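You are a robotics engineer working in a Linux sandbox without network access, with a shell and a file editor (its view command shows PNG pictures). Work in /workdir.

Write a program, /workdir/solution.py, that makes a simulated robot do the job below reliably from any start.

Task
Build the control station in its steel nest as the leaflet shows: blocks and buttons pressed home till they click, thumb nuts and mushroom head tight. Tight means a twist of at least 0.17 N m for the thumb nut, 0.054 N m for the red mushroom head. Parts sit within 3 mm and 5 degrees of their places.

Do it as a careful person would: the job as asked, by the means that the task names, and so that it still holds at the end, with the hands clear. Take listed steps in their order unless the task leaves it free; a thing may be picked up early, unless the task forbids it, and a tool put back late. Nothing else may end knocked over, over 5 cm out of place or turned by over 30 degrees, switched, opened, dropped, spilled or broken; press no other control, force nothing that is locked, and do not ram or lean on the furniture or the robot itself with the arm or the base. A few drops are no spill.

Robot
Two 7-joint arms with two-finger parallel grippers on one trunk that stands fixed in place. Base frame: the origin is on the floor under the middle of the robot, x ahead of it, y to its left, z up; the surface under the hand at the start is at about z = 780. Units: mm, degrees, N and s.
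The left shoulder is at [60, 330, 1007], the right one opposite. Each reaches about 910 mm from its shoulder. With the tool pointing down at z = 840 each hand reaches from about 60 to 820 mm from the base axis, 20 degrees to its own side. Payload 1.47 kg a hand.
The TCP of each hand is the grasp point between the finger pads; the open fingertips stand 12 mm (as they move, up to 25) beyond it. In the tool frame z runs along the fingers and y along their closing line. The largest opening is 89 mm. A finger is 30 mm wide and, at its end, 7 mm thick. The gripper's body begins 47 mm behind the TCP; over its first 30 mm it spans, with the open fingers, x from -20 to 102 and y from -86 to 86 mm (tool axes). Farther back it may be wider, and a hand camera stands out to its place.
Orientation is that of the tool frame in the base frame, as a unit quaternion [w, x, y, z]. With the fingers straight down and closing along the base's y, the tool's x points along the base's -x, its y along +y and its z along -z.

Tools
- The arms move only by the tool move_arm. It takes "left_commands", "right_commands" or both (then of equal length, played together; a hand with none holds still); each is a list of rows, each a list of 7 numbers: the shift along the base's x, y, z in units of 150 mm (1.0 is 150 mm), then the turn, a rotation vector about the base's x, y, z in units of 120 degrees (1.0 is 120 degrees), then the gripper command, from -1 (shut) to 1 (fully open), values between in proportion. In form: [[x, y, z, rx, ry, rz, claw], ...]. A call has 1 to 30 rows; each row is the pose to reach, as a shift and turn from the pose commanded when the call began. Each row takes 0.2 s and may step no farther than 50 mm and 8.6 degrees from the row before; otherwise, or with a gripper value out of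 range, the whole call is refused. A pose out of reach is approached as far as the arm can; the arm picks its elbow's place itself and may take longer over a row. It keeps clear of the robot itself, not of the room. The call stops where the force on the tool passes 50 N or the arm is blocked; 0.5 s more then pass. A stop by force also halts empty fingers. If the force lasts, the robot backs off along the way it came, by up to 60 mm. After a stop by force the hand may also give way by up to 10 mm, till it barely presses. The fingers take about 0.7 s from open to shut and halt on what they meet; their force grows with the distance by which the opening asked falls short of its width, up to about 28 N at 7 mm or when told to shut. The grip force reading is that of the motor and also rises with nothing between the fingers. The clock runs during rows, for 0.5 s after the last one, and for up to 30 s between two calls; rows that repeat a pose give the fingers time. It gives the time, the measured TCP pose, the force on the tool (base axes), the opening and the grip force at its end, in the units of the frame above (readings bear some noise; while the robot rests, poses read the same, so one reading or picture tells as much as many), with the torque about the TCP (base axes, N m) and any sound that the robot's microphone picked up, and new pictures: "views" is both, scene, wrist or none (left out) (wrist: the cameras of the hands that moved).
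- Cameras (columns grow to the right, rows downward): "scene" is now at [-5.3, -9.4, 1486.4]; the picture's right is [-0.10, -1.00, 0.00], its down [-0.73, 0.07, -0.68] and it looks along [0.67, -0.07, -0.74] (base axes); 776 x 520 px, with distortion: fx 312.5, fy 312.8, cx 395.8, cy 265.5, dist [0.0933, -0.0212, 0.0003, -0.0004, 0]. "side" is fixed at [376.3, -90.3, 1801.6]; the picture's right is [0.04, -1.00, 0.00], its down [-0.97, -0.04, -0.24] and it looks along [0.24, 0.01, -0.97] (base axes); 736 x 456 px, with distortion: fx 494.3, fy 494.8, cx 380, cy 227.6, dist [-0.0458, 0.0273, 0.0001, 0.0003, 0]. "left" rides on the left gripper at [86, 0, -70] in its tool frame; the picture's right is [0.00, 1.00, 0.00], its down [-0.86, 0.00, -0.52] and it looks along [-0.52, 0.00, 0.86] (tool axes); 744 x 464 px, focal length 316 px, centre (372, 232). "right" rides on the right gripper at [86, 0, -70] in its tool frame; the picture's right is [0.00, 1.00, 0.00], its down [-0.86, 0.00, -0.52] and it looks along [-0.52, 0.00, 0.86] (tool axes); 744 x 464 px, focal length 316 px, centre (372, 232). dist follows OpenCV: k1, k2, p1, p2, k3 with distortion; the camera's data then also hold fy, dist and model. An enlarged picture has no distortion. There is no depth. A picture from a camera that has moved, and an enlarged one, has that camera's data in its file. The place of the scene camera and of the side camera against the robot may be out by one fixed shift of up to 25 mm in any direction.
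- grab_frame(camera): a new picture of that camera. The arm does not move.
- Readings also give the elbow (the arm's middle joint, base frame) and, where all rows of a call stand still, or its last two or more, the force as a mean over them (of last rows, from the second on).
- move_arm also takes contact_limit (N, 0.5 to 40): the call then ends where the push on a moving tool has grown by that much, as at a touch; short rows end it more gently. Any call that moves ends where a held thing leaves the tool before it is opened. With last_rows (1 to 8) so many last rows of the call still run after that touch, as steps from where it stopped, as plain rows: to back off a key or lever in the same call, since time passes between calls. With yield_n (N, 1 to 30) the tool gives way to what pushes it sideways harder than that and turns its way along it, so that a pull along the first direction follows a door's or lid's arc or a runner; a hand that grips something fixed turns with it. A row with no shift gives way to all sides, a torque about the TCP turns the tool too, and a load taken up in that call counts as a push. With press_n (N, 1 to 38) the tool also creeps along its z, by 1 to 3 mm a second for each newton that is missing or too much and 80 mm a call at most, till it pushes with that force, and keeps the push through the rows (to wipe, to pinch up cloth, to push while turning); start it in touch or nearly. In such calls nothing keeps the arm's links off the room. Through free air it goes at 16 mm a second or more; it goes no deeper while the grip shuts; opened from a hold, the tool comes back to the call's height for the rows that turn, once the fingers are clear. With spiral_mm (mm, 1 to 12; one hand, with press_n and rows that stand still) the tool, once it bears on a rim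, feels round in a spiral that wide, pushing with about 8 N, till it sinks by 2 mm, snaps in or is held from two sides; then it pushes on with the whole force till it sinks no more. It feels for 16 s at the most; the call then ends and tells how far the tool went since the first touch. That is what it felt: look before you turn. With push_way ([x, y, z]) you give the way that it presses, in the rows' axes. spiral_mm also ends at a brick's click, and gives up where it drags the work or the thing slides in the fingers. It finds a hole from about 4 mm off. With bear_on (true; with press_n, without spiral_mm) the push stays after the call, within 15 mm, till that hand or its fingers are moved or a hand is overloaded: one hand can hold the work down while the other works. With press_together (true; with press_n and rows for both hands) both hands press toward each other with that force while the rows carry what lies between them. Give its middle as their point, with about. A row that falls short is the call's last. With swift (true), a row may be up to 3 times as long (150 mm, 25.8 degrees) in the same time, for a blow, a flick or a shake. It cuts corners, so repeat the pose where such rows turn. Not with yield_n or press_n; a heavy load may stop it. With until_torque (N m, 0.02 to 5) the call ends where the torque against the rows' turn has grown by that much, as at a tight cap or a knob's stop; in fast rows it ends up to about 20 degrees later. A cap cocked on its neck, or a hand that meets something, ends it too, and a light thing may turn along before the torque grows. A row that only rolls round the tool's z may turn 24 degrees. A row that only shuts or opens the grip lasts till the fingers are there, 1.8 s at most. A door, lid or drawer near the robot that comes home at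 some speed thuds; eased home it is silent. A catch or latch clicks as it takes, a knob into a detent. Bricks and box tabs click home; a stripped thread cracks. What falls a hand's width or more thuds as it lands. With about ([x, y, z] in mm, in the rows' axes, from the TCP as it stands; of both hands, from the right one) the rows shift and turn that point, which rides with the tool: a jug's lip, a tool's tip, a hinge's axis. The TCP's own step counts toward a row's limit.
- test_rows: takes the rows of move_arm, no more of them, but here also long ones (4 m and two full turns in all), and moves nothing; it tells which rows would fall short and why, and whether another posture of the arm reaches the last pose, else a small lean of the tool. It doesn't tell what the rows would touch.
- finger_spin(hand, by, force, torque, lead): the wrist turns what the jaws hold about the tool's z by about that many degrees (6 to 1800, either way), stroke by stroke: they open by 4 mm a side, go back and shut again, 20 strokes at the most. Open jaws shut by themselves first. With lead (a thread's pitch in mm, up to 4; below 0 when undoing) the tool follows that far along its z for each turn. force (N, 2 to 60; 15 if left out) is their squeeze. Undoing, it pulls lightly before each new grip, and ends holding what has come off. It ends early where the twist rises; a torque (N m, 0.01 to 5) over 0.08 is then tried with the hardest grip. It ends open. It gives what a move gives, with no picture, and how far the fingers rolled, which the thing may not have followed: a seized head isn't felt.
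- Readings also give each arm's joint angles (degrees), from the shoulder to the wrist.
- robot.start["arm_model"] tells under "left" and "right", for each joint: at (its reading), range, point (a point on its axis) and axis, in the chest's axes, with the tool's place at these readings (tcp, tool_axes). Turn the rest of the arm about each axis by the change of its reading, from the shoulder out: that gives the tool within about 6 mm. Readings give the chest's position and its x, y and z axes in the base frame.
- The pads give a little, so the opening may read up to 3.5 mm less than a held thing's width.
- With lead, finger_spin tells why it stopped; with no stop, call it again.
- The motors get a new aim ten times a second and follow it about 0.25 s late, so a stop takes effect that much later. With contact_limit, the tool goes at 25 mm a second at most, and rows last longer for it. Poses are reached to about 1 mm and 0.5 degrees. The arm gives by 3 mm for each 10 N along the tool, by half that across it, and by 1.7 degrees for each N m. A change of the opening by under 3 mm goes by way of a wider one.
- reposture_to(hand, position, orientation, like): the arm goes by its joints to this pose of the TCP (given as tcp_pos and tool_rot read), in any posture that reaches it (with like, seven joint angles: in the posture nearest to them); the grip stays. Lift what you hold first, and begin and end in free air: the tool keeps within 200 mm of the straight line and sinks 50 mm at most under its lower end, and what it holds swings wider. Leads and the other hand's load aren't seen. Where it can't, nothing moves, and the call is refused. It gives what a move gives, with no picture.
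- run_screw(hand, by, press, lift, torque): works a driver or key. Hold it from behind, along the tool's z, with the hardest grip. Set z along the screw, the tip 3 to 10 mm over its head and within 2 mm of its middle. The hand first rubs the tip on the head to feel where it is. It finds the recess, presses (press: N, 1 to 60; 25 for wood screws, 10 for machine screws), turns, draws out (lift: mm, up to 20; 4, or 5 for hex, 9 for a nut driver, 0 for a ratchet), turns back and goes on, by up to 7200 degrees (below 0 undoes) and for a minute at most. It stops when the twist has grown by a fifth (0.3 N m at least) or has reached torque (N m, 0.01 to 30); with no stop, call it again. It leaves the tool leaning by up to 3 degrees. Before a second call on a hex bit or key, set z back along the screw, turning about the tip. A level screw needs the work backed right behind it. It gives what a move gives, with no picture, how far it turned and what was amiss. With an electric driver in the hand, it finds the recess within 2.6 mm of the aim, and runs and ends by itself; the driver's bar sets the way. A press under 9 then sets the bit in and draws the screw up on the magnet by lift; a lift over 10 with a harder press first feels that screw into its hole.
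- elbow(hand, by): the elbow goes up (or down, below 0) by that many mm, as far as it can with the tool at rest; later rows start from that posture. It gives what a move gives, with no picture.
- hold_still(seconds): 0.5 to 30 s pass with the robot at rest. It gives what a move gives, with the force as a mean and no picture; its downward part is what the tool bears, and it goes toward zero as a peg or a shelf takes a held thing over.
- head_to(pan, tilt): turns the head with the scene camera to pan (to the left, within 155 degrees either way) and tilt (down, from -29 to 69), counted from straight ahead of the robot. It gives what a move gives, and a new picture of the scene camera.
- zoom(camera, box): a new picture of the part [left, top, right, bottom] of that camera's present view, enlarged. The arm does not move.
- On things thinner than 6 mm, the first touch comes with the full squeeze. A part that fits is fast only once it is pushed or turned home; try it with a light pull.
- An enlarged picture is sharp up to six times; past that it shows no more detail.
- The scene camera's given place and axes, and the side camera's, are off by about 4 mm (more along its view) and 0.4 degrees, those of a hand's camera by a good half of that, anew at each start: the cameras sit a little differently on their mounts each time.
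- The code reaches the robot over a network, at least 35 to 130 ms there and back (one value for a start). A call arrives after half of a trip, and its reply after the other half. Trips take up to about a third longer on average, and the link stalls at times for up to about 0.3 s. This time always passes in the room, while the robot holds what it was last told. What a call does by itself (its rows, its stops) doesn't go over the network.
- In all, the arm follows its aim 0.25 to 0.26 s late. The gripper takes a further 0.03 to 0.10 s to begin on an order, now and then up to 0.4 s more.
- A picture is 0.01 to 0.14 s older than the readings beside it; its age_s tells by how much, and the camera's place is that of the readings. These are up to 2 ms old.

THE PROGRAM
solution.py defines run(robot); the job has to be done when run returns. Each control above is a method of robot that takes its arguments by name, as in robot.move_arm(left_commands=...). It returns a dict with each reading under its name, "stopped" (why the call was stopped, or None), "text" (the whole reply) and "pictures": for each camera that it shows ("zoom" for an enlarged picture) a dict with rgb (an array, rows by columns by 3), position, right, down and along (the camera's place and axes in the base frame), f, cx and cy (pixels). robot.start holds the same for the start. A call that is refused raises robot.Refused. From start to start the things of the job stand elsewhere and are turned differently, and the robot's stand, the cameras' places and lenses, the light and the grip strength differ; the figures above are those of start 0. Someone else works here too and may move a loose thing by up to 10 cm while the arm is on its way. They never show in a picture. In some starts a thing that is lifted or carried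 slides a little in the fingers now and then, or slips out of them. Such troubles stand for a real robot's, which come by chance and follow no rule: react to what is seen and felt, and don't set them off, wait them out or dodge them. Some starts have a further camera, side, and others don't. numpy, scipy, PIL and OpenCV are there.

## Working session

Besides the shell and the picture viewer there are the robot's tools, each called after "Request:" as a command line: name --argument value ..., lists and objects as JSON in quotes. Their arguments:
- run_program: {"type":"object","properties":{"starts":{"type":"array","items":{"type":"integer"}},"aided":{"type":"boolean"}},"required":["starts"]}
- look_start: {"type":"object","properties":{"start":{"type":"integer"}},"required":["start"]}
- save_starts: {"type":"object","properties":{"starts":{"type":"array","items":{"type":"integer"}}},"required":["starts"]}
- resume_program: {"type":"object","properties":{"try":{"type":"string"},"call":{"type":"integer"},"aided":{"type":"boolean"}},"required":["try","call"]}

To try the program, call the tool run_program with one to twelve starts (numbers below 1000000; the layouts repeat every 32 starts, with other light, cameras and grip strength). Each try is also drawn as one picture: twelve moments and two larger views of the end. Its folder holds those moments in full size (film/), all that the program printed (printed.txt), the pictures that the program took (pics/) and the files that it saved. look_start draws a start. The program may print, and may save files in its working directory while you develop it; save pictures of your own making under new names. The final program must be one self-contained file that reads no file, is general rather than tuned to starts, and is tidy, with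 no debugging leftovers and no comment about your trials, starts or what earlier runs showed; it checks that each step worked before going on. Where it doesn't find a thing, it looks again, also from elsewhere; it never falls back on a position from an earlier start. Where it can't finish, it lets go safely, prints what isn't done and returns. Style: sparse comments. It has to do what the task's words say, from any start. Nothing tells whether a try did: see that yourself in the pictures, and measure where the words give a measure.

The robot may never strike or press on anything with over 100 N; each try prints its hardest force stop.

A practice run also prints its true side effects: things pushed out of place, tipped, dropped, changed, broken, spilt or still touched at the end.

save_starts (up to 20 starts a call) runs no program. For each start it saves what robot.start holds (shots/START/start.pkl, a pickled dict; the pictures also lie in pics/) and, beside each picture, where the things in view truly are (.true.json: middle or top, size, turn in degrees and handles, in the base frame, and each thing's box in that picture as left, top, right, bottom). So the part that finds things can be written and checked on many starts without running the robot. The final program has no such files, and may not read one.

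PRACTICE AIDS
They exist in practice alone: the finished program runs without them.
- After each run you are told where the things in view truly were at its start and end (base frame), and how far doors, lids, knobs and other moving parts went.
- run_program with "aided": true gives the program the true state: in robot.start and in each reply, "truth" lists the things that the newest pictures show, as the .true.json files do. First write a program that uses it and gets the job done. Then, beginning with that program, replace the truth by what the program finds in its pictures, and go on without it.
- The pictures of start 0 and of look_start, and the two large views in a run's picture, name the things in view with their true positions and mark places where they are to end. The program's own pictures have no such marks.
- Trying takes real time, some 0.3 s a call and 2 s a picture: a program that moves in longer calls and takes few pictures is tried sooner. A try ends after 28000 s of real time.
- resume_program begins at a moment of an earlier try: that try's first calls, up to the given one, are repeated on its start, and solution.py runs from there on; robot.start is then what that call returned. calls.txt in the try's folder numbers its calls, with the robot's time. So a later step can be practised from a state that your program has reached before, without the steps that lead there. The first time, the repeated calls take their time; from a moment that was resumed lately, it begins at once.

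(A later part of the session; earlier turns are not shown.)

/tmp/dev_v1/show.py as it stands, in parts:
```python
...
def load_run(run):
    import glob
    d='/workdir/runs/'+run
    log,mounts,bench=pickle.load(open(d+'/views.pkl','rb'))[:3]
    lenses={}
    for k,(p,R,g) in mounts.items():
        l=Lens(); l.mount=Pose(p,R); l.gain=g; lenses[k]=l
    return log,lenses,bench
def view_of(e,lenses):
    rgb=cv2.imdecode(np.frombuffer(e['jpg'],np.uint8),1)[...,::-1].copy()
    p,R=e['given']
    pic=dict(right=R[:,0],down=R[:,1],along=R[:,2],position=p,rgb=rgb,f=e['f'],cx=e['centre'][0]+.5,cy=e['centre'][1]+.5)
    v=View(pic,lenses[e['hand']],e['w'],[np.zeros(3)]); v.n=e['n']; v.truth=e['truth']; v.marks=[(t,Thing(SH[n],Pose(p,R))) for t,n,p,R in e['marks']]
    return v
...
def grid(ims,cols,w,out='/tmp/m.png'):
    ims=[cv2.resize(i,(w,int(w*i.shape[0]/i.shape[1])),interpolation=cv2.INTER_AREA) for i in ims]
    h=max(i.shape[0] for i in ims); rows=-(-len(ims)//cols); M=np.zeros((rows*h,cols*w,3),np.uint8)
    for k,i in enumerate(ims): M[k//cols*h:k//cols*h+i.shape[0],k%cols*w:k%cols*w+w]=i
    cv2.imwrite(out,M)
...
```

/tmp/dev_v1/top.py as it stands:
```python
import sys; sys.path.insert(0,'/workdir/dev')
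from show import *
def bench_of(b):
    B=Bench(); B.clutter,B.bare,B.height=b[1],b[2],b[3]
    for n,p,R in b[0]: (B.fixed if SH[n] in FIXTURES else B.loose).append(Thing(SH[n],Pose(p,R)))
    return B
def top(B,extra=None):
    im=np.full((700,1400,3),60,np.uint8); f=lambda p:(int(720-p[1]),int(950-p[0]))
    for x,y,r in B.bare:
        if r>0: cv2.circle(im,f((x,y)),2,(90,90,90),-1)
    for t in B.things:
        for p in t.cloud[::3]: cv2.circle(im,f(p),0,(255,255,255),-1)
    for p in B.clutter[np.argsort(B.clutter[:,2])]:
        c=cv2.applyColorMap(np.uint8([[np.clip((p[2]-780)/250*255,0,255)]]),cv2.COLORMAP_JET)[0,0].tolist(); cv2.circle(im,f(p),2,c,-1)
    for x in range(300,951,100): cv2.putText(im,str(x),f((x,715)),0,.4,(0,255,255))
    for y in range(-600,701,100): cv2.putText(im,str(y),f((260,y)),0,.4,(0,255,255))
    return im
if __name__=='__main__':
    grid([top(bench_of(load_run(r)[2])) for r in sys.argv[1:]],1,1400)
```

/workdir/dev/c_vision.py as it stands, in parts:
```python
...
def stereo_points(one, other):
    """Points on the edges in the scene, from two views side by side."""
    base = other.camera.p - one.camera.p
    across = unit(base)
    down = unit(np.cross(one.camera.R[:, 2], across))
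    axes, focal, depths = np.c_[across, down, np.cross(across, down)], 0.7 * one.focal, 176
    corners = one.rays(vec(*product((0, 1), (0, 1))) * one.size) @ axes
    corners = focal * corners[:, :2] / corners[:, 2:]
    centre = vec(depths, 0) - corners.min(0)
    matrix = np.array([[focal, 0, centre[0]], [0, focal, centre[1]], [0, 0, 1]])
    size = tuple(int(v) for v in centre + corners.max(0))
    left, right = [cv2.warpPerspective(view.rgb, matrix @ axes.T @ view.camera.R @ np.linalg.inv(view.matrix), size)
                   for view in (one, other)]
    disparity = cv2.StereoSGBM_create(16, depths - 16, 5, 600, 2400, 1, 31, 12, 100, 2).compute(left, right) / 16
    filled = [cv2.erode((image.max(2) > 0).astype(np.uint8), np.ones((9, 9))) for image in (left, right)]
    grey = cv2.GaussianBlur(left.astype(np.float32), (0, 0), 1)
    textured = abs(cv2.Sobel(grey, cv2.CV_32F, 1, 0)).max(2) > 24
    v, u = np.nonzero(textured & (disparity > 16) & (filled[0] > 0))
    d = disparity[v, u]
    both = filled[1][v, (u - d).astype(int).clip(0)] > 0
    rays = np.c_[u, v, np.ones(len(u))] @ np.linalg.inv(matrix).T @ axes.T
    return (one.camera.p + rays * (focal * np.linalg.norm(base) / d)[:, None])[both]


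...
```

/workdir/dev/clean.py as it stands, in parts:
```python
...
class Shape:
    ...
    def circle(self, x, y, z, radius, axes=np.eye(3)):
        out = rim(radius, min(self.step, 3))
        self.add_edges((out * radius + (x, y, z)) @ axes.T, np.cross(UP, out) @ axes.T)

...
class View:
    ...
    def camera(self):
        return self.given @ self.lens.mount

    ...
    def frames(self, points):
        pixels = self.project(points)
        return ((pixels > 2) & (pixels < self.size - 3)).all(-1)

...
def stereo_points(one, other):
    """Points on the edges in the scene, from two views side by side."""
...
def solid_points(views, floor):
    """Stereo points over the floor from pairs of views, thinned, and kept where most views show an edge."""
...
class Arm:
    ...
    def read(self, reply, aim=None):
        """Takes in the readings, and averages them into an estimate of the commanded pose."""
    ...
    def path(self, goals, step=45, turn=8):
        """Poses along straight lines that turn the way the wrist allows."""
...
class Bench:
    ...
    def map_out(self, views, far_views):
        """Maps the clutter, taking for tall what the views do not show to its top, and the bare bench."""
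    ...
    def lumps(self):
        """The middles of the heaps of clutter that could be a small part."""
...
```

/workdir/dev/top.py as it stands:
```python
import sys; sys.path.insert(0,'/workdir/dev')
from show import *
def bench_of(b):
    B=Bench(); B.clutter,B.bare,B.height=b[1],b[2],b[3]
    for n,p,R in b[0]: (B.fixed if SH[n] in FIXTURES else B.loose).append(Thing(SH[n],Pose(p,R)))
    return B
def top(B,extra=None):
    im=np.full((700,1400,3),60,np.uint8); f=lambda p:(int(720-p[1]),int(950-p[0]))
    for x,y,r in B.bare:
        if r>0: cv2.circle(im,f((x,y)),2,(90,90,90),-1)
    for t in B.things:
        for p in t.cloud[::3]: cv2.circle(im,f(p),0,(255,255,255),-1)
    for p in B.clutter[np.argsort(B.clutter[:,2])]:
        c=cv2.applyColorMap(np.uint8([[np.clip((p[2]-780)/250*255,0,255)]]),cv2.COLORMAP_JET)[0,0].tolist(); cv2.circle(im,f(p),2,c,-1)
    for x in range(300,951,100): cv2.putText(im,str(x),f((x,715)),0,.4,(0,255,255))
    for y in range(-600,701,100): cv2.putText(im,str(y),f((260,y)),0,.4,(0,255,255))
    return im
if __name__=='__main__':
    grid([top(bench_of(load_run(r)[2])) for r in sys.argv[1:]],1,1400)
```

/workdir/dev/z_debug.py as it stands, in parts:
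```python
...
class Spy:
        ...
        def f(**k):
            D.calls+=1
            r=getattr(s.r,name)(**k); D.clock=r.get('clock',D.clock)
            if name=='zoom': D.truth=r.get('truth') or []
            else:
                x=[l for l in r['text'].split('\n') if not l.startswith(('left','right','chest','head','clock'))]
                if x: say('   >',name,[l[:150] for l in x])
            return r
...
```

```bash
cd /workdir; F="went\|MOVE OFF\|moved\|off seat\|settle\|  thing\|roll"; echo == 0; awk '/PLAN cover/{f=1} /PLAN thumb/{f=0} f' runs/014_start0/log.txt | grep -v "$F" | cut -c1-200; echo == 11;  awk '/PLAN gland/{f=1} f' runs/014_start11/log.txt | grep -v "$F" | cut -c1-200 | head -40; echo == 1;  awk '/PLAN gland/{f=1} f' runs/014_start1/log.txt | grep -v "$F" | cut -c1-200 | head -12
```

```text
== 0
[ 360 c220] PLAN cover [668. 263. 783.] direct left cost 5.8 w 56 op 72 [ 0.  0. 12.] lean 22 real 938
[ 364 c222]   confirm #69 cover sc 0.85 [667.8 263.9 783.4] err xy [-0.2 -0.1] foot -0.7 yaw -0.2 tilt 0.0/0
[ 368 c224]   feel False [ 0.5 -0.7 -0.2] F [-0.6 -0.1  0.9]
[ 369 c226]   load #70 cover sc 0.91 [668.5 263.8 783.4] err xy [-0.5 -0.2] foot -0.9 yaw -0.1 tilt 0.0/0
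[ 371 c227]   feel False [ 0.7 -0.1  0.1] F [ 0.3  0.7 -0.9]
[ 373 c228]    > move_arm ['stopped in row 7 (left hand): the held thing left the tool; the commanded pose is now the measured one']
[ 373 c228] TROUBLE it slipped out of the fingers
[ 384 c232]   ELBOW left [-62 -16  69 113  15  74 108] aside 70
[ 395 c238]   ELBOW left [ -48   10   69  103   -9   73 -110] aside 40
[ 397 c241] search (False,) {} 5s views [71, 74] missing []
[ 397 c241]    found cover 0.62 [645. 267. 783.] err xy [-0.3 -0.8] foot -0.7 yaw -0.0 tilt 0.0/0
[ 397 c241] PLAN cover [645. 267. 783.] direct left cost 5.8 w 56 op 72 [-20.   0.  12.] lean 12 real 995
[ 405 c243]   confirm #75 cover sc 0.82 [644.9 267.8 783.4] err xy [-0.1 -0.2] foot -0.7 yaw 0.0 tilt 0.0/0
[ 409 c245]   feel False [-0.  -0.3 -0.5] F [ 0.2 -0.3  0.4]
[ 411 c247]   load #76 cover sc 0.89 [644.5 267.8 783.2] err xy [-0.4 -0.2] foot -1.0 yaw 0.1 tilt 0.0/0
[ 413 c248]   feel False [ 1.  -0.2  0.7] F [ 0.4 -0.2 -1. ]
[ 416 c250]   load #77 cover sc 0.87 [620.1 -19.8 865.4] err xy [0.1 0.2] foot -0.7 yaw -0.3 tilt 0.0/0
[ 416 c250]   base #77 box sc 0.86 [689.7 -19.5 789. ] err xy [ 0.7 -0.6] foot -1.3 yaw -0.2 tilt 0.1/0
[ 419 c253]   load #78 cover sc 0.89 [688.9 -19.  840.6] err xy [-0.1 -0. ] foot -0.5 yaw -0.4 tilt 0.0/0
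[ 419 c253]   base #78 box sc 0.86 [689.7 -19.5 789. ] err xy [ 0.7 -0.6] foot -1.3 yaw -0.2 tilt 0.1/0
[ 424 c257]   press 3 [-0.1  0.1 20.1] -> [ 0.5 -0.2 10.7] F [-0.7  0.6 -1.3] w 56.1
[ 426 c258]   press 8 [ 0.5 -0.2 10.7] -> [ 0.5 -0.6  0.5] F [-2.2  0.9  7.7] w 56.1
[ 429 c261]   verify #79 cover sc 0.84 [690.3 -20.5 819.4] err xy [ 0.3 -0.5] foot -0.8 yaw -0.4 tilt 0.1/0
== 11
[ 290 c177] PLAN gland [744.  40. 780.] direct right cost 9.1 w 20 op 32 [12.  0. 15.] lean 22 real 803
[ 317 c180]   confirm #59 gland sc 0.87 [743.3  39.8 779.9] err xy [ 0.3 -0.2] foot -0.1 yaw -0.3 tilt 0.0/0
[ 322 c182]   feel False [1.  1.3 2.9] F [ 0.2 -0.2 -0.2]
[ 322 c182] TROUBLE something is in the way of the fingers
[ 328 c184]   POSTURE right [-20 -37   0 129   0  88  69] aside 2
[ 344 c193] search (False,) {} 10s views [60, 63] missing []
[ 344 c193]    found gland 0.77 [744.  40. 780.] err xy [ 0.7 -0.4] foot -0.0 yaw -1.8 tilt 0.0/0
[ 344 c193] PLAN gland [744.  40. 780.] direct right cost 9.5 w 20 op 27 [12.  0. 15.] lean 22 real 890
[ 374 c196]   POSTURE left [-20 -37   0 129   0  88  70] aside 2
[ 380 c198]   confirm #64 gland sc 0.85 [743.5  40.1 779.9] err xy [0.5 0.1] foot -0.1 yaw -0.4 tilt 0.0/0
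[ 385 c201]   feel False [ 1.3 -1.3  0.1] F [-0.8  0.1  0.2]
[ 386 c203]   load #65 gland sc 0.79 [744.7  38.6 779.9] err xy [ 0.7 -0.4] foot -0.2 yaw 0.1 tilt 0.0/0
[ 388 c204]   feel False [0.6 0.4 0.2] F [-0.1 -1.1 -0.6]
[ 392 c206]   load #66 gland sc 0.85 [447.5 233.3 841.9] err xy [ 0.5 -0.6] foot -0.2 yaw -0.0 tilt 0.0/1
[ 392 c206]   base #66 box sc 0.70 [434.6 126.6 789.6] err xy [0.5 0.6] foot -0.5 yaw 0.2 tilt 0.1/0
[ 395 c209]   load #67 gland sc 0.84 [477.  222.7 824.4] err xy [-0.  -0.2] foot 0.3 yaw 0.2 tilt 0.0/1
[ 395 c209]   base #67 box sc 0.78 [434.2 125.8 789.6] err xy [ 0.2 -0.1] foot -0.5 yaw 0.2 tilt 0.1/0
[ 398 c211]   press 3 [-0.3 -0.1 23. ] -> [-0.2  0.5 14.2] F [0.  0.2 0.1] w 20.1
[ 400 c212]   press 6 [-0.2  0.5 14.2] -> [0.2 1.2 0.4] F [ 0.3 -1.1  7. ] w 20.1
[ 403 c215]   verify #68 gland sc 0.67 [476.5 221.6 799.5] err xy [ 0.5 -0.4] foot 0.5 yaw 0.2 tilt 0.1/3
[ 403 c215] PLAN cover [580. 414. 784.] relay to [750. 410. 780.] left cost 3.7 w 56 op 72 [40.  0.  6.] lean 0 real 975
[ 425 c219]   confirm #69 cover sc 0.90 [580.1 414.6 784. ] err xy [ 0.1 -0.5] foot -0.1 yaw -0.0 tilt 0.0/0
[ 431 c222]   feel False [ 0.7 -0.3  0.2] F [-0.1  0.3  0.3]
[ 432 c224]   load #70 cover sc 0.83 [580.6 414.8 784.2] err xy [-0.4 -0.2] foot -0.1 yaw 0.3 tilt 0.0/0
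[ 434 c225]   feel False [-0.4 -0.3  0.5] F [ 0.2 -0.2 -0.9]
[ 434 c225] TROUBLE there is no clear way
[ 446 c228]   load #71 cover sc 0.79 [352.  309.5 835.2] err xy [0.  0.6] foot -0.3 yaw -0.1 tilt 0.0/0
[ 449 c229]    > move_arm ["stopped in row 12 (left hand): the force on the tool changed by as much as was asked; the commanded pose now lies on the row's line, as far along as t"]
[ 449 c229]   feel True [0.2 0.4 5.2] F [-0.5 -0.1  1.1]
[ 452 c231] TROUBLE no hand can get hold of it
[ 487 c241] search (False,) {} 13s views [72, 75] missing []
[ 487 c241]    found gland 0.75 [653. 407. 784.] err xy [ 0.1 -0.3] foot -0.1 yaw -0.5 tilt 0.0/0
[ 487 c241] TROUBLE no hand can get hold of it
[ 531 c251] search (False,) {} 17s views [76, 79] missing []
[ 531 c251]    found gland 0.74 [653. 407. 784.] err xy [ 0.  -0.2] foot -0.1 yaw -0.8 tilt 0.0/0
[ 531 c251] TROUBLE no hand can get hold of it
[ 580 c261] search (False,) {} 20s views [80, 83] missing []
[ 580 c261]    found gland 0.75 [653. 407. 784.] err xy [ 0.3 -0.1] foot -0.1 yaw -0.7 tilt 0.0/0
[ 580 c261] TROUBLE no hand can get hold of it
[ 630 c271] search (False,) {} 17s views [84, 87] missing []
== 1
[ 292 c170] PLAN gland [725. 199. 780.] relay to [670.  60. 780.] left cost 9.2 w 20 op 32 [ 9.  0. 15.] lean 22 real 804
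[ 310 c172]   POSTURE right [-21 -37   0 129   0  88  69] aside 2
[ 316 c174]   confirm #59 gland sc 0.88 [724.2 199.6 779.6] err xy [ 0.2 -0.4] foot -0.4 yaw 0.3 tilt 0.0/0
[ 316 c174] TROUBLE it needs another grip
[ 316 c174] TROUBLE no hand can get hold of it
[ 360 c183] search (False,) {} 34s views [60, 63] missing ['gland']
[ 360 c183]    found gland 0.66 [562. 439. 784.] err xy [ 0.1 -0.4] foot -0.4 yaw -0.6 tilt 0.0/0
[ 360 c183] search (True,) {} 42s views [60, 63] missing ['gland']
[ 410 c193] search (False,) {} 15s views [64, 67] missing []
[ 410 c193]    found gland 0.77 [725. 199. 780.] err xy [ 0.8 -0.8] foot -0.4 yaw -0.1 tilt 0.0/0
[ 410 c193] PLAN gland [725. 199. 780.] relay to [670.  60. 780.] left cost 9.8 w 20 op 27 [ 9.  0. 15.] lean 22 real 1072
[ 410 c193] TROUBLE there is no clear way
```

```bash
cd /workdir; grep -h "PLAN\|TROUBLE\|STROKE\|search\|found\|ELBOW\|POSTURE\|MOVE OFF\|SHIFT\|FAILED\|UNCLEAR" runs/014_start3/log.txt | cut -c1-200 | head -70
```

```text
[   6 c2]   POSTURE left [-21 -37   1 129   0  88  69] aside 1
[  12 c4]   POSTURE right [-20 -37  -1 129   0  88  70] aside 1
[  77 c50]   POSTURE left [-21 -37   0 129   0  88  70] aside 1
[ 120 c87] search () {} 0s views [3, 6, 9, 12, 15, 22, 25, 28, 31, 34] missing []
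[ 120 c87] PLAN box [518. 434. 783.] direct left cost 1.1 w 56 op 72 [20.  0. 13.] lean 0 real 546
[ 161 c90]   POSTURE right [-21 -37   0 129   0  88  70] aside 1
[ 172 c97] TROUBLE there is no clear way
[ 183 c102] PLAN box [351. 320. 780.] direct left cost 0.6 w 56 op 72 [ 0.  0. 13.] lean 0 real 606
[ 211 c121] PLAN green contact block [516. -45. 784.] direct left cost 0.8 w 20 op 27 [ 0.  0. 16.] lean 0 real 653
[ 239 c142] PLAN blue lamp block [ 464. -263.  784.] direct right cost 3.1 w 20 op 27 [ 0.  0. 16.] lean 0 real 697
[ 270 c161] PLAN red contact block [478.  46. 780.] direct right cost 1.1 w 20 op 27 [ 0.  0. 16.] lean 0 real 740
[ 294 c179] PLAN gland [412. 425. 780.] direct left cost 0.8 w 20 op 32 [12.  0.  6.] lean 0 real 793
[ 335 c198] PLAN cover [719. 202. 780.] relay to [750. 410. 780.] left cost 2.9 w 56 op 72 [20.  0.  6.] lean 0 real 1107
[ 379 c206] TROUBLE there is no clear way
[ 392 c211] TROUBLE no hand can get hold of it
[ 392 c211] TROUBLE there is no clear way
[ 462 c239]   ELBOW left [-169   26  173  141  -22   54 -119] aside 18
[ 486 c253]   POSTURE left [-20 -37   0 129   0  88  70] aside 0
[ 530 c290] search () {} 22s views [70, 73, 76, 79, 82, 89, 92, 95, 98, 101] missing []
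[ 530 c290]    found gland 0.76 [641. 300. 784.] err xy [ 0.8 -0.5] foot -0.4 yaw -0.4 tilt 0.0/0
[ 530 c290] PLAN gland [641. 300. 784.] relay to [750. 410. 780.] left cost 7.7 w 20 op 32 [ 0.  0. 15.] lean 0 real 1778
[ 593 c305] PLAN gland [750. 410. 780.] direct left cost 8.0 w 20 op 32 [12.  0. 15.] lean 22 real 1824
[ 627 c326] PLAN cover [360. 238. 780.] direct left cost 0.4 w 56 op 72 [0. 0. 6.] lean 0 real 1861
[ 631 c327]   MOVE OFF left [-0.56 -0.02 -3.23] [359.56 237.82 862.83] [ 35 -22 -19 157 -10  45 115]
[ 658 c347] PLAN thumb nut [446. 190. 780.] direct left cost 0.3 w 24 op 36 [0. 0. 5.] lean 0 real 1907
[ 694 c368] STROKE left 142 92 [0. 0. 5.] op 36 lean 0
[ 994 c620] PLAN thumb nut [ 732. -105.  780.] direct right cost 3.3 w 24 op 36 [0. 0. 8.] lean 12 real 2306
[1005 c623]   POSTURE left [-20 -37   0 129   0  88  69] aside 1
[1033 c644] STROKE right 362 72 [0. 0. 5.] op 36 lean 0
[1144 c701] PLAN run button [ 662. -108.  784.] direct right cost 5.0 w 29 op 41 [ 0.  0. 16.] lean 12 real 2525
[1176 c719] PLAN pilot lens [716.  -7. 780.] direct right cost 4.6 w 29 op 41 [ 0.  0. 16.] lean 12 real 2581
[1208 c737] PLAN stop actuator [ 609. -177.  784.] direct right cost 1.5 w 29 op 41 [ 0.   0.  13.5] lean 0 real 2621
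[1232 c755] PLAN mushroom head [ 494. -169.  784.] direct left cost 0.0 w 40 op 52 [0. 0. 7.] lean 0 real 2665
[1325 c829] TROUBLE it does not go in
[1334 c833] TROUBLE the spot is taken
[1338 c836] TROUBLE the spot is taken
[1341 c839] TROUBLE the spot is taken
[1344 c842] TROUBLE the spot is taken
[1348 c845] TROUBLE the spot is taken
[1351 c848] TROUBLE the spot is taken
[1355 c851] TROUBLE the spot is taken
[1358 c854] TROUBLE the spot is taken
[1361 c857] TROUBLE the spot is taken
[1365 c860] TROUBLE the spot is taken
[1368 c863] TROUBLE the spot is taken
[1372 c866] TROUBLE the spot is taken
[1376 c869] TROUBLE the spot is taken
[1381 c872] TROUBLE the spot is taken
[1385 c875] TROUBLE the spot is taken
[1391 c878] TROUBLE the spot is taken
```

```bash
cd /workdir; cat > /tmp/s1.py <<'EOF'
import sys; sys.path.insert(0,'/workdir/dev')
from top import *
def survey(run):
    log,lenses,bench=load_run(run); k=0
    while log[k]['f']>600: k+=1
    V=[view_of(e,lenses) for e in log[k:k+36]]
    return V[:14]+V[18:32],V[14:18]+V[32:36],bench_of(bench)
if __name__=='__main__':
  for run in sys.argv[1:]:
    views,far,B=survey(run); out=[]
    for vs,fl in ((views,15),(far,50)):
        for a,b in zip(vs[::2],vs[1::2]):
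            P=stereo_points(a,b); out.append((a.n,P[P[:,2]>B.height+fl].astype(np.float32)))
    pickle.dump(out,open('/tmp/st_%s.pkl'%run,'wb'))
    C=B.clutter; ph=C[(C[:,0]<745)&(C[:,1]>-480)&(C[:,1]<600)&(C[:,2]>850)]
    print(run,len(C),len(ph))
    from scipy.cluster.hierarchy import fclusterdata
    if len(ph)>1:
        L=fclusterdata(ph,20,'distance')
        for l in np.unique(L):
            q=ph[L==l]; lo=q[q[:,2]<q[:,2].min()+6].mean(0)
            print('   ',len(q),lo.round(),q[:,2].max(),'framed',[v.n for v in views+far if v.frames(lo)],'src',[(n,int((np.linalg.norm(P-lo,axis=1)<8).sum())) for n,P in out if (np.linalg.norm(P-lo,axis=1)<8).any()], 'dist',min(round(np.linalg.norm(v.camera.p-lo)) for v in views+far if v.frames(lo)) if any(v.frames(lo) for v in views+far) else 0)
EOF
python3 /tmp/s1.py 014_start0 014_start1 014_start2 014_start3 > /tmp/o1 & python3 /tmp/s1.py 014_start4 014_start5 014_start11 014_start14 > /tmp/o2; wait; cat /tmp/o1 /tmp/o2
```

```text
014_start0 4337 0
014_start1 9459 32
    11 [591. 425. 998.] 1012.0 framed [4, 14, 17, 18] src [(17, 146)] dist 218
    21 [568. 246. 990.] 1020.0 framed [5, 6, 13, 19, 20] src [(19, 116)] dist 173
014_start2 6562 15
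    7 [ 583.  416. 1010.] 1016.0 framed [4, 14, 17, 18] src [(17, 130)] dist 217
    8 [ 566.  239. 1002.] 1012.0 framed [6, 13, 19, 20] src [(19, 132)] dist 164
014_start3 11006 30
    11 [605. 442. 995.] 1008.0 framed [3, 4, 17, 18] src [(17, 98)] dist 219
    19 [579. 264. 979.] 1004.0 framed [5, 6, 13, 14, 19, 20] src [(19, 78)] dist 189
014_start4 9537 3
    3 [ 577.  252. 1013.] 1016.0 framed [6, 13, 19, 20] src [(19, 116)] dist 151
014_start5 6844 31
    8 [ 556.  231. 1003.] 1012.0 framed [6, 7, 12, 19, 20] src [(19, 103)] dist 172
    23 [ 736. -240. 1018.] 1172.0 framed [] src [] dist 0
014_start11 11480 41
    19 [609. 444. 987.] 1012.0 framed [3, 4, 14, 17, 18] src [(17, 115)] dist 221
    22 [592. 270. 979.] 1008.0 framed [5, 6, 13, 14, 19, 20] src [(19, 106)] dist 183
014_start14 10906 36
    13 [606. 440. 990.] 1008.0 framed [3, 4, 14, 17, 18] src [(17, 117)] dist 222
    23 [583. 265. 979.] 1008.0 framed [5, 6, 13, 14, 19, 20] src [(19, 86)] dist 187
```

```bash
cd /workdir; python3 - <<'EOF'
p='dev/c_vision.py'; s=open(p).read()
s=s.replace("0.7 * one.focal, 176","0.7 * one.focal, 112").replace("cv2.StereoSGBM_create(16, depths - 16, 5,","cv2.StereoSGBM_create(0, depths, 5,")
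open(p,'w').write(s)
EOF
cat > /tmp/s2.py <<'EOF'
import sys; sys.path.insert(0,'/tmp')
from s1 import *
def side(B):
    im=np.full((360,1400,3),60,np.uint8); f=lambda p:(int(720-p[1]),int(1130-p[2]))
    for p in B.clutter[np.argsort(-B.clutter[:,0])]:
        c=cv2.applyColorMap(np.uint8([[np.clip((p[0]-500)/500*255,0,255)]]),cv2.COLORMAP_JET)[0,0].tolist(); cv2.circle(im,f(p),1,c,-1)
    for z in range(800,1101,100): cv2.putText(im,str(z),f((0,715,z)),0,.4,(0,255,255))
    return im
for run in sys.argv[1:]:
    views,far,B=survey(run); B.map_out(views,far); C=B.clutter
    ph=C[(C[:,0]<745)&(C[:,1]>-480)&(C[:,1]<600)&(C[:,2]>850)]
    print(run,len(C),len(ph),ph[::6].round()[:6].tolist(),np.round(B.lumps()).tolist())
    cv2.imwrite('/tmp/sd_%s.png'%run,side(B)); cv2.imwrite('/tmp/tp_%s.png'%run,top(B)); pickle.dump(C,open('/tmp/cl_%s.pkl'%run,'wb'))
EOF
python3 /tmp/s2.py 014_start0 014_start1 014_start2 014_start3 > /tmp/o1 & python3 /tmp/s2.py 014_start4 014_start5 014_start11 014_start14 > /tmp/o2; wait; cat /tmp/o1 /tmp/o2
python3 -c "
import sys; sys.path.insert(0,'/workdir/dev')
from show import *
grid([cv2.imread('/tmp/sd_014_start%d.png'%s) for s in (0,1,2,3,4,5,11,14)],2,900)"
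```

```text
Still running in the background as job /tmp/bash_jobs.1000/39eef93ef8b9 (pid 3145).
```

View /tmp/m.png

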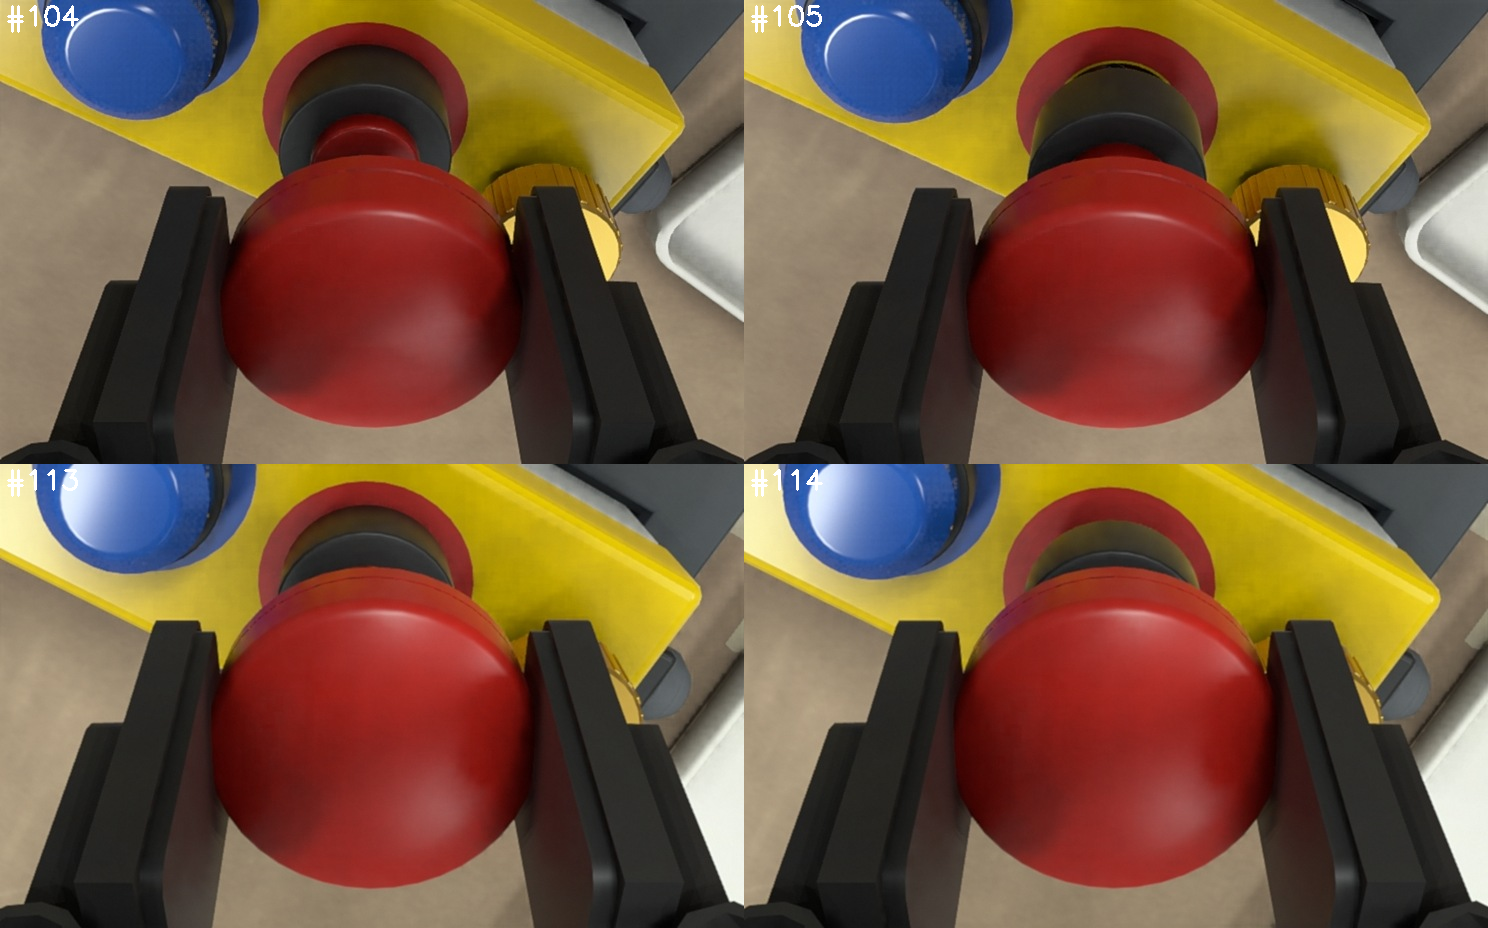

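```bash
cat /tmp/o1 /tmp/o2; top -b -n1 | head -12; free -m; ls -la /tmp/sd_* /tmp/st_*
```

```text
top - 20:10:02 up  3:22,  0 users,  load average: 2.34, 1.93, 1.24
Tasks: 77 total, 3 running, 74 sleep, 0 d-sleep, 0 stopped, 0 zombie
%Cpu(s):100.0 us,  0.0 sy,  0.0 ni,  0.0 id,  0.0 wa,  0.0 hi,  0.0 si,  0.0 st 
MiB Mem :   3987.3 total,   2767.1 free,   1218.7 used,    223.0 buff/cache     
MiB Swap:      0.0 total,      0.0 free,      0.0 used.   2768.6 avail Mem 

  PID USER      PR  NI    VIRT    RES    SHR S  %CPU  %MEM     TIME+ COMMAND
 3149 agent     20   0  953928 499684  51948 R  96.5  12.2   9:56.41 python3.13
 3150 agent     20   0  954136 500128  51936 R  96.5  12.2   9:56.81 python3.13
    1 root      10 -10   62680  11672   9260 S   0.0   0.3   0:32.67 process_a+
    2 root      20   0       0      0      0 S   0.0   0.0   0:00.02 kthreadd
    3 root      20   0       0      0      0 S   0.0   0.0   0:00.00 pool_work+
               total        used        free      shared  buff/cache   available
Mem:            3987        1218        2767          13         223        2768
Swap:              0           0           0
-rw-r--r-- 1 agent agent   24783 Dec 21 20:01 /tmp/sd_014_start0.png
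-rw-r--r-- 1 agent agent   63194 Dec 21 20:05 /tmp/sd_014_start1.png
-rw-r--r-- 1 agent agent   37425 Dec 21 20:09 /tmp/sd_014_start2.png
-rw-r--r-- 1 agent agent   63946 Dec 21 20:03 /tmp/sd_014_start4.png
-rw-r--r-- 1 agent agent   42480 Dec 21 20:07 /tmp/sd_014_start5.png
-rw-r--r-- 1 agent agent 1839302 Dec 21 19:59 /tmp/st_014_start0.pkl
-rw-r--r-- 1 agent agent 2329120 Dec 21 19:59 /tmp/st_014_start1.pkl
-rw-r--r-- 1 agent agent 2232100 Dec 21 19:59 /tmp/st_014_start11.pkl
-rw-r--r-- 1 agent agent 2336257 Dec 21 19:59 /tmp/st_014_start14.pkl
-rw-r--r-- 1 agent agent 1912287 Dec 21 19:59 /tmp/st_014_start2.pkl
-rw-r--r-- 1 agent agent 2300245 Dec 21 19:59 /tmp/st_014_start3.pkl
-rw-r--r-- 1 agent agent 2192113 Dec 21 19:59 /tmp/st_014_start4.pkl
-rw-r--r-- 1 agent agent 1848495 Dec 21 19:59 /tmp/st_014_start5.pkl
```

```bash
kill -- -$(cat /tmp/bash_jobs.1000/39eef93ef8b9/pid); cd /workdir; cat > /tmp/s3.py <<'EOF'
import sys; sys.path.insert(0,'/tmp')
from s1 import *
import cProfile,pstats
views,far,B=survey('014_start1')
pr=cProfile.Profile(); pr.enable(); B.map_out(views,far); pr.disable(); pstats.Stats(pr).sort_stats('tottime').print_stats(6)
EOF
timeout 500 python3 /tmp/s3.py | tail -15
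```

```text
         14448 function calls in 10.599 seconds

   Ordered by: internal time
   List reduced from 178 to 6 due to restriction <6>

   ncalls  tottime  percall  cumtime  percall filename:lineno(function)
       18    5.204    0.289    5.204    0.289 {method 'compute' of 'cv2.StereoMatcher' objects}
      449    2.614    0.006    2.614    0.006 {method 'reduce' of 'numpy.ufunc' objects}
      164    0.481    0.003    0.749    0.005 /workdir/dev/c_vision.py:104(project)
        2    0.404    0.202    0.404    0.202 {method 'sort' of 'numpy.ndarray' objects}
      486    0.266    0.001    0.268    0.001 /workdir/dev/a_base.py:57(__call__)
       28    0.201    0.007    0.201    0.007 {remap}
```

```bash
cd /workdir; python3 - <<'EOF'
import re
s=open('dev/top.py').read()
s=s.replace("def top(B","JET=cv2.applyColorMap(np.arange(256,dtype=np.uint8)[None],cv2.COLORMAP_JET)[0].tolist()\ndef top(B").replace("cv2.applyColorMap(np.uint8([[np.clip((p[2]-780)/250*255,0,255)]]),cv2.COLORMAP_JET)[0,0].tolist()","JET[int(np.clip((p[2]-780)/250*255,0,255))]")
open('dev/top.py','w').write(s)
s=open('/tmp/s2.py').read()
s=s.replace("cv2.applyColorMap(np.uint8([[np.clip((p[0]-500)/500*255,0,255)]]),cv2.COLORMAP_JET)[0,0].tolist()","JET[int(np.clip((p[0]-500)/500*255,0,255))]")
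open('/tmp/s2.py','w').write(s)
EOF
python3 /tmp/s2.py 014_start0 014_start1 014_start2 014_start3 > /tmp/o1 & python3 /tmp/s2.py 014_start4 014_start5 014_start11 014_start14 > /tmp/o2; wait; cat /tmp/o1 /tmp/o2
python3 -c "
import sys; sys.path.insert(0,'/workdir/dev')
from show import *
grid([cv2.imread('/tmp/sd_014_start%d.png'%s) for s in (0,1,2,3,4,5,11,14)],2,900)"
```

```text
014_start0 2499 0 [] [[798.0, -415.0, 811.0]]
014_start1 8057 0 [] [[800.0, 181.0, 810.0], [714.0, -536.0, 814.0], [708.0, -365.0, 811.0]]
014_start2 4530 0 [] [[757.0, -417.0, 810.0]]
014_start3 9212 0 [] [[782.0, -471.0, 809.0], [714.0, -436.0, 811.0], [709.0, -268.0, 810.0]]
014_start4 7844 0 [] [[714.0, -535.0, 811.0], [707.0, -365.0, 810.0]]
014_start5 4753 0 [] [[757.0, -417.0, 809.0]]
014_start11 9621 0 [] [[464.0, -573.0, 806.0], [780.0, -474.0, 809.0], [557.0, -424.0, 815.0], [712.0, -437.0, 811.0], [707.0, -267.0, 810.0]]
014_start14 9177 0 [] [[734.0, -572.0, 812.0], [467.0, -572.0, 808.0], [780.0, -473.0, 809.0], [516.0, -442.0, 816.0], [713.0, -436.0, 811.0], [706.0, -268.0, 811.0]]
```

View /tmp/m.png

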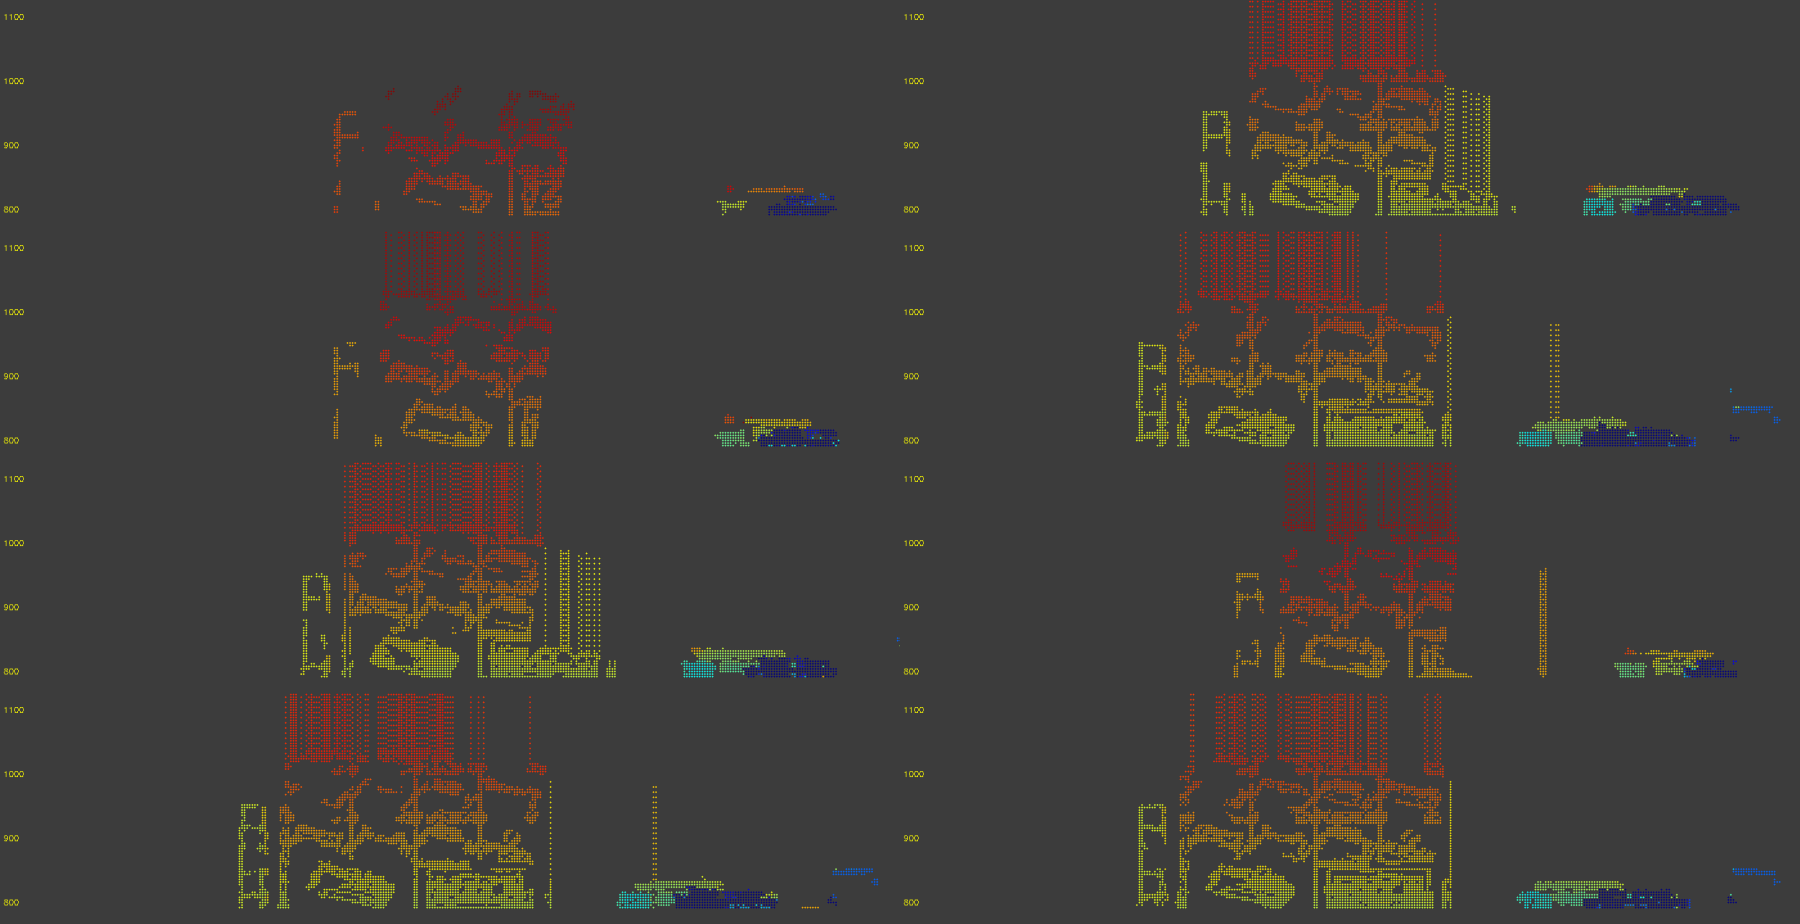

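```bash
cd /workdir; sed -n 1,60p runs/014_start1/log.txt | grep "went\|OFF\|ELBOW\|>" | tail -24 | cut -c1-170; python3 dev/show.py 014_start1 17 19 35 37 -r -w 500 -c 4
```

```text
[  59 c38]   went left [ 468.  404. 1051.] 45 [ -20  -26   13  133   -8   57 -138] aside 35 [ 377. -134.   69.]
[  61 c40]   went left [ 495.  358. 1066.] 40 [ -27  -37   30  147  -26   32 -118] aside 117 [ 320. -104.   57.]
[  63 c42]   went left [ 464.  402. 1094.] 40 [ -23  -43   19  149  -24   34 -128] aside 102 [ 307. -114.   56.]
[  66 c44]   went left [ 481.  104. 1066.] 10 [ -12  -32   45  139  -21   29 -120] aside 124 [ 356. -103.   57.]
[  67 c46]   went left [ 477.  156. 1093.] 10 [  -5  -36   32  143  -18   30 -130] aside 120 [ 338. -111.   55.]
[  77 c49]   went left [ 330.  430. 1090.] -90 [-90 -57  38 126  32 102  31] aside 220 [392.  70.  93.]
[  82 c51]   went right [ 586. -492. 1094.] -270 [-18  16   2  76   0  88  73] aside 2 [580. -73.  97.]
[  83 c53]   went right [ 534. -468. 1108.] -270 [-18   4   2  90   0  87  74] aside 1 [543. -74.  95.]
[  86 c55]   went right [ 585. -312. 1094.] -270 [-6 10 10 84 -2 86 93] aside 9 [560. -92.  95.]
[  87 c57]   went right [ 533. -288. 1107.] -270 [-6  0 11 94  0 86 95] aside 3 [528. -95.  94.]
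[  90 c59]   went right [ 555. -142. 1094.] -270 [  5  12  18  83  -4  86 113] aside 13 [ 564. -111.   95.]
[  91 c61]   went right [ 504. -119. 1107.] 90 [  7   3  20  90  -1  87 116] aside 3 [ 541. -116.   95.]
[ 100 c64]   went right [ 456. -153. 1029.] -15 [  11  -21   17  132   -9   54 -132] aside 37 [382. 128.  67.]
[ 102 c66]   went right [ 486. -106. 1050.] -15 [  11  -11   21  119  -13   58 -127] aside 22 [435. 125.  71.]
[ 106 c68]   went right [ 504. -138. 1093.] -90 [  5   1  18  95   0  84 -66] aside 4 [526.  66.  93.]
[ 107 c70]   went right [ 555. -162. 1108.] -90 [  4  10  17  82  -3  88 -69] aside 9 [566.  71.  97.]
[ 110 c72]   went right [ 533. -338. 1093.] -90 [ -8  -1   7  97   0  84 -91] aside 2 [518.  91.  92.]
[ 111 c74]   went right [ 586. -362. 1107.] -90 [ -9  11   6  81  -1  88 -93] aside 5 [569.  93.  97.]
[ 114 c76]   went right [ 455. -392. 1029.] -45 [  -8  -27    5  138  -13   55 -132] aside 16 [353. 131.  67.]
[ 116 c78]   went right [ 505. -367. 1050.] -45 [  -8  -18    8  126  -14   58 -128] aside 13 [405. 128.  70.]
[ 118 c80]   went right [ 462. -398. 1066.] -40 [ -14  -41   12  152  -37   34 -117] aside 73 [288. 111.  54.]
[ 120 c82]   went right [ 499. -361. 1093.] -40 [ -16  -33   20  142  -35   38 -114] aside 78 [338. 108.  59.]
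[ 122 c84]   went right [ 472. -156. 1067.] -10 [   2  -34   27  146  -30   30 -118] aside 99 [322. 107.  54.]
[ 124 c86]   went right [ 486. -106. 1094.] -10 [   0  -27   33  135  -31   36 -115] aside 87 [372. 106.  59.]
```

View /tmp/m.png

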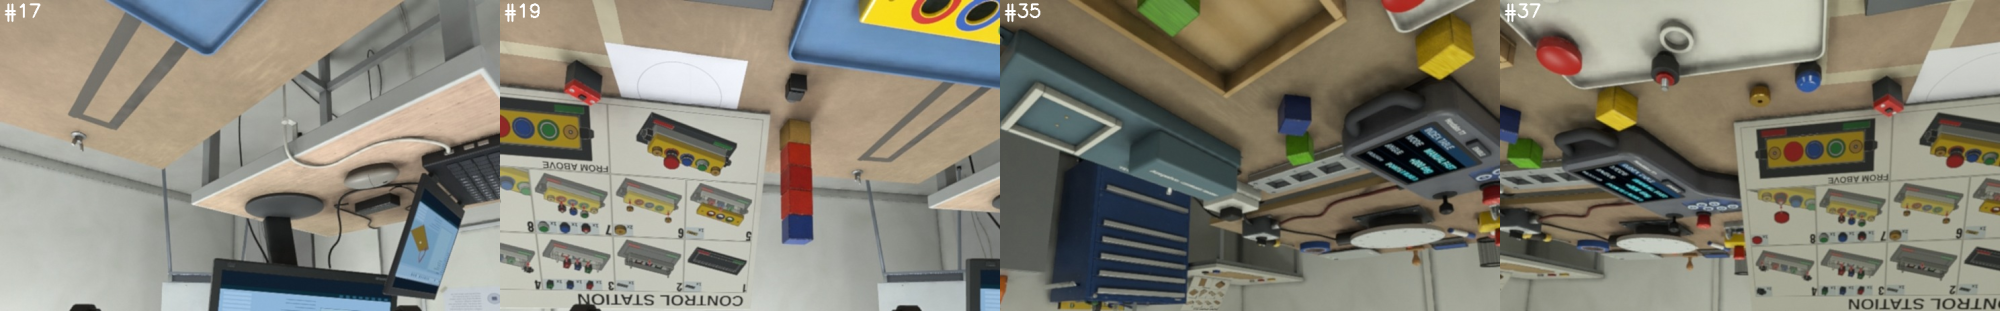

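```bash
cd /workdir; cat > /tmp/s4.py <<'EOF'
import sys; sys.path.insert(0,'/tmp')
from s1 import *
views,far,B=survey('014_start1')
print([v.n for v in views],[v.n for v in far])
for a,b in zip(far[::2],far[1::2]):
    P=stereo_points(a,b); Q=P[(P[:,2]>830)&(P[:,0]<1000)]; print(a.n,len(P),len(Q),Q.min(0),Q.max(0),a.camera.p,b.camera.p)
P=solid_points(far,830); print(len(P),P.min(0),P.max(0))
EOF
python3 /tmp/s4.py
```

```text
[1, 2, 3, 4, 5, 6, 7, 8, 9, 10, 11, 12, 13, 14, 19, 20, 21, 22, 23, 24, 25, 26, 27, 28, 29, 30, 31, 32] [15, 16, 17, 18, 33, 34, 35, 36]
15 22443 157 [487.41 353.11 830.07] [634.77 396.87 846.14] [ 419.44  283.7  1064.69] [ 395.73  333.07 1086.58]
17 26677 4442 [662.05 825.35 830.01] [ 999.81 1327.83 1028.78] [ 412.02  290.62 1050.63] [ 382.22  333.94 1078.04]
33 28099 1960 [ 495.33 -786.8   830.  ] [ 874.81 -356.32  850.97] [ 381.92 -316.57 1064.95] [ 431.32 -291.95 1085.82]
35 26313 4442 [ 530.03 -848.69  830.  ] [ 999.88 -346.31  868.57] [ 377.8  -327.79 1048.42] [ 414.54 -290.31 1075.15]
975 [ 488. -920.  832.] [1244. 1204. 1020.]
```

```bash
cd /workdir; sed -i "s/while log\[k\]\['f'\]>600: k+=1/while log[k]['tcp'][2]<1000: k+=1/" /tmp/s1.py
python3 /tmp/s2.py 014_start0 014_start1 014_start2 014_start3 > /tmp/o1 & python3 /tmp/s2.py 014_start4 014_start5 014_start11 014_start14 > /tmp/o2; wait; cat /tmp/o1 /tmp/o2
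python3 -c "
import sys; sys.path.insert(0,'/workdir/dev')
from show import *
grid([cv2.imread('/tmp/sd_014_start%d.png'%s) for s in (0,1,2,3,4,5,11,14)],2,900)"
```

```text
014_start0 4090 0 [] [[806.0, -416.0, 809.0]]
014_start1 9116 0 [] [[715.0, -535.0, 813.0], [708.0, -366.0, 811.0]]
014_start2 6373 0 [] [[500.0, -750.0, 803.0], [528.0, -766.0, 813.0], [758.0, -418.0, 809.0]]
014_start3 10874 0 [] [[791.0, 281.0, 803.0], [790.0, -476.0, 812.0], [714.0, -438.0, 811.0], [709.0, -268.0, 810.0]]
014_start4 9416 0 [] [[714.0, -534.0, 810.0], [708.0, -365.0, 810.0]]
014_start5 6526 0 [] [[757.0, -576.0, 810.0], [509.0, -612.0, 817.0], [521.0, -766.0, 810.0]]
014_start11 11320 0 [] [[790.0, -476.0, 810.0], [713.0, -438.0, 811.0], [707.0, -267.0, 810.0]]
014_start14 10614 0 [] [[734.0, -572.0, 812.0], [791.0, -476.0, 812.0], [714.0, -436.0, 811.0], [706.0, -268.0, 811.0]]
```

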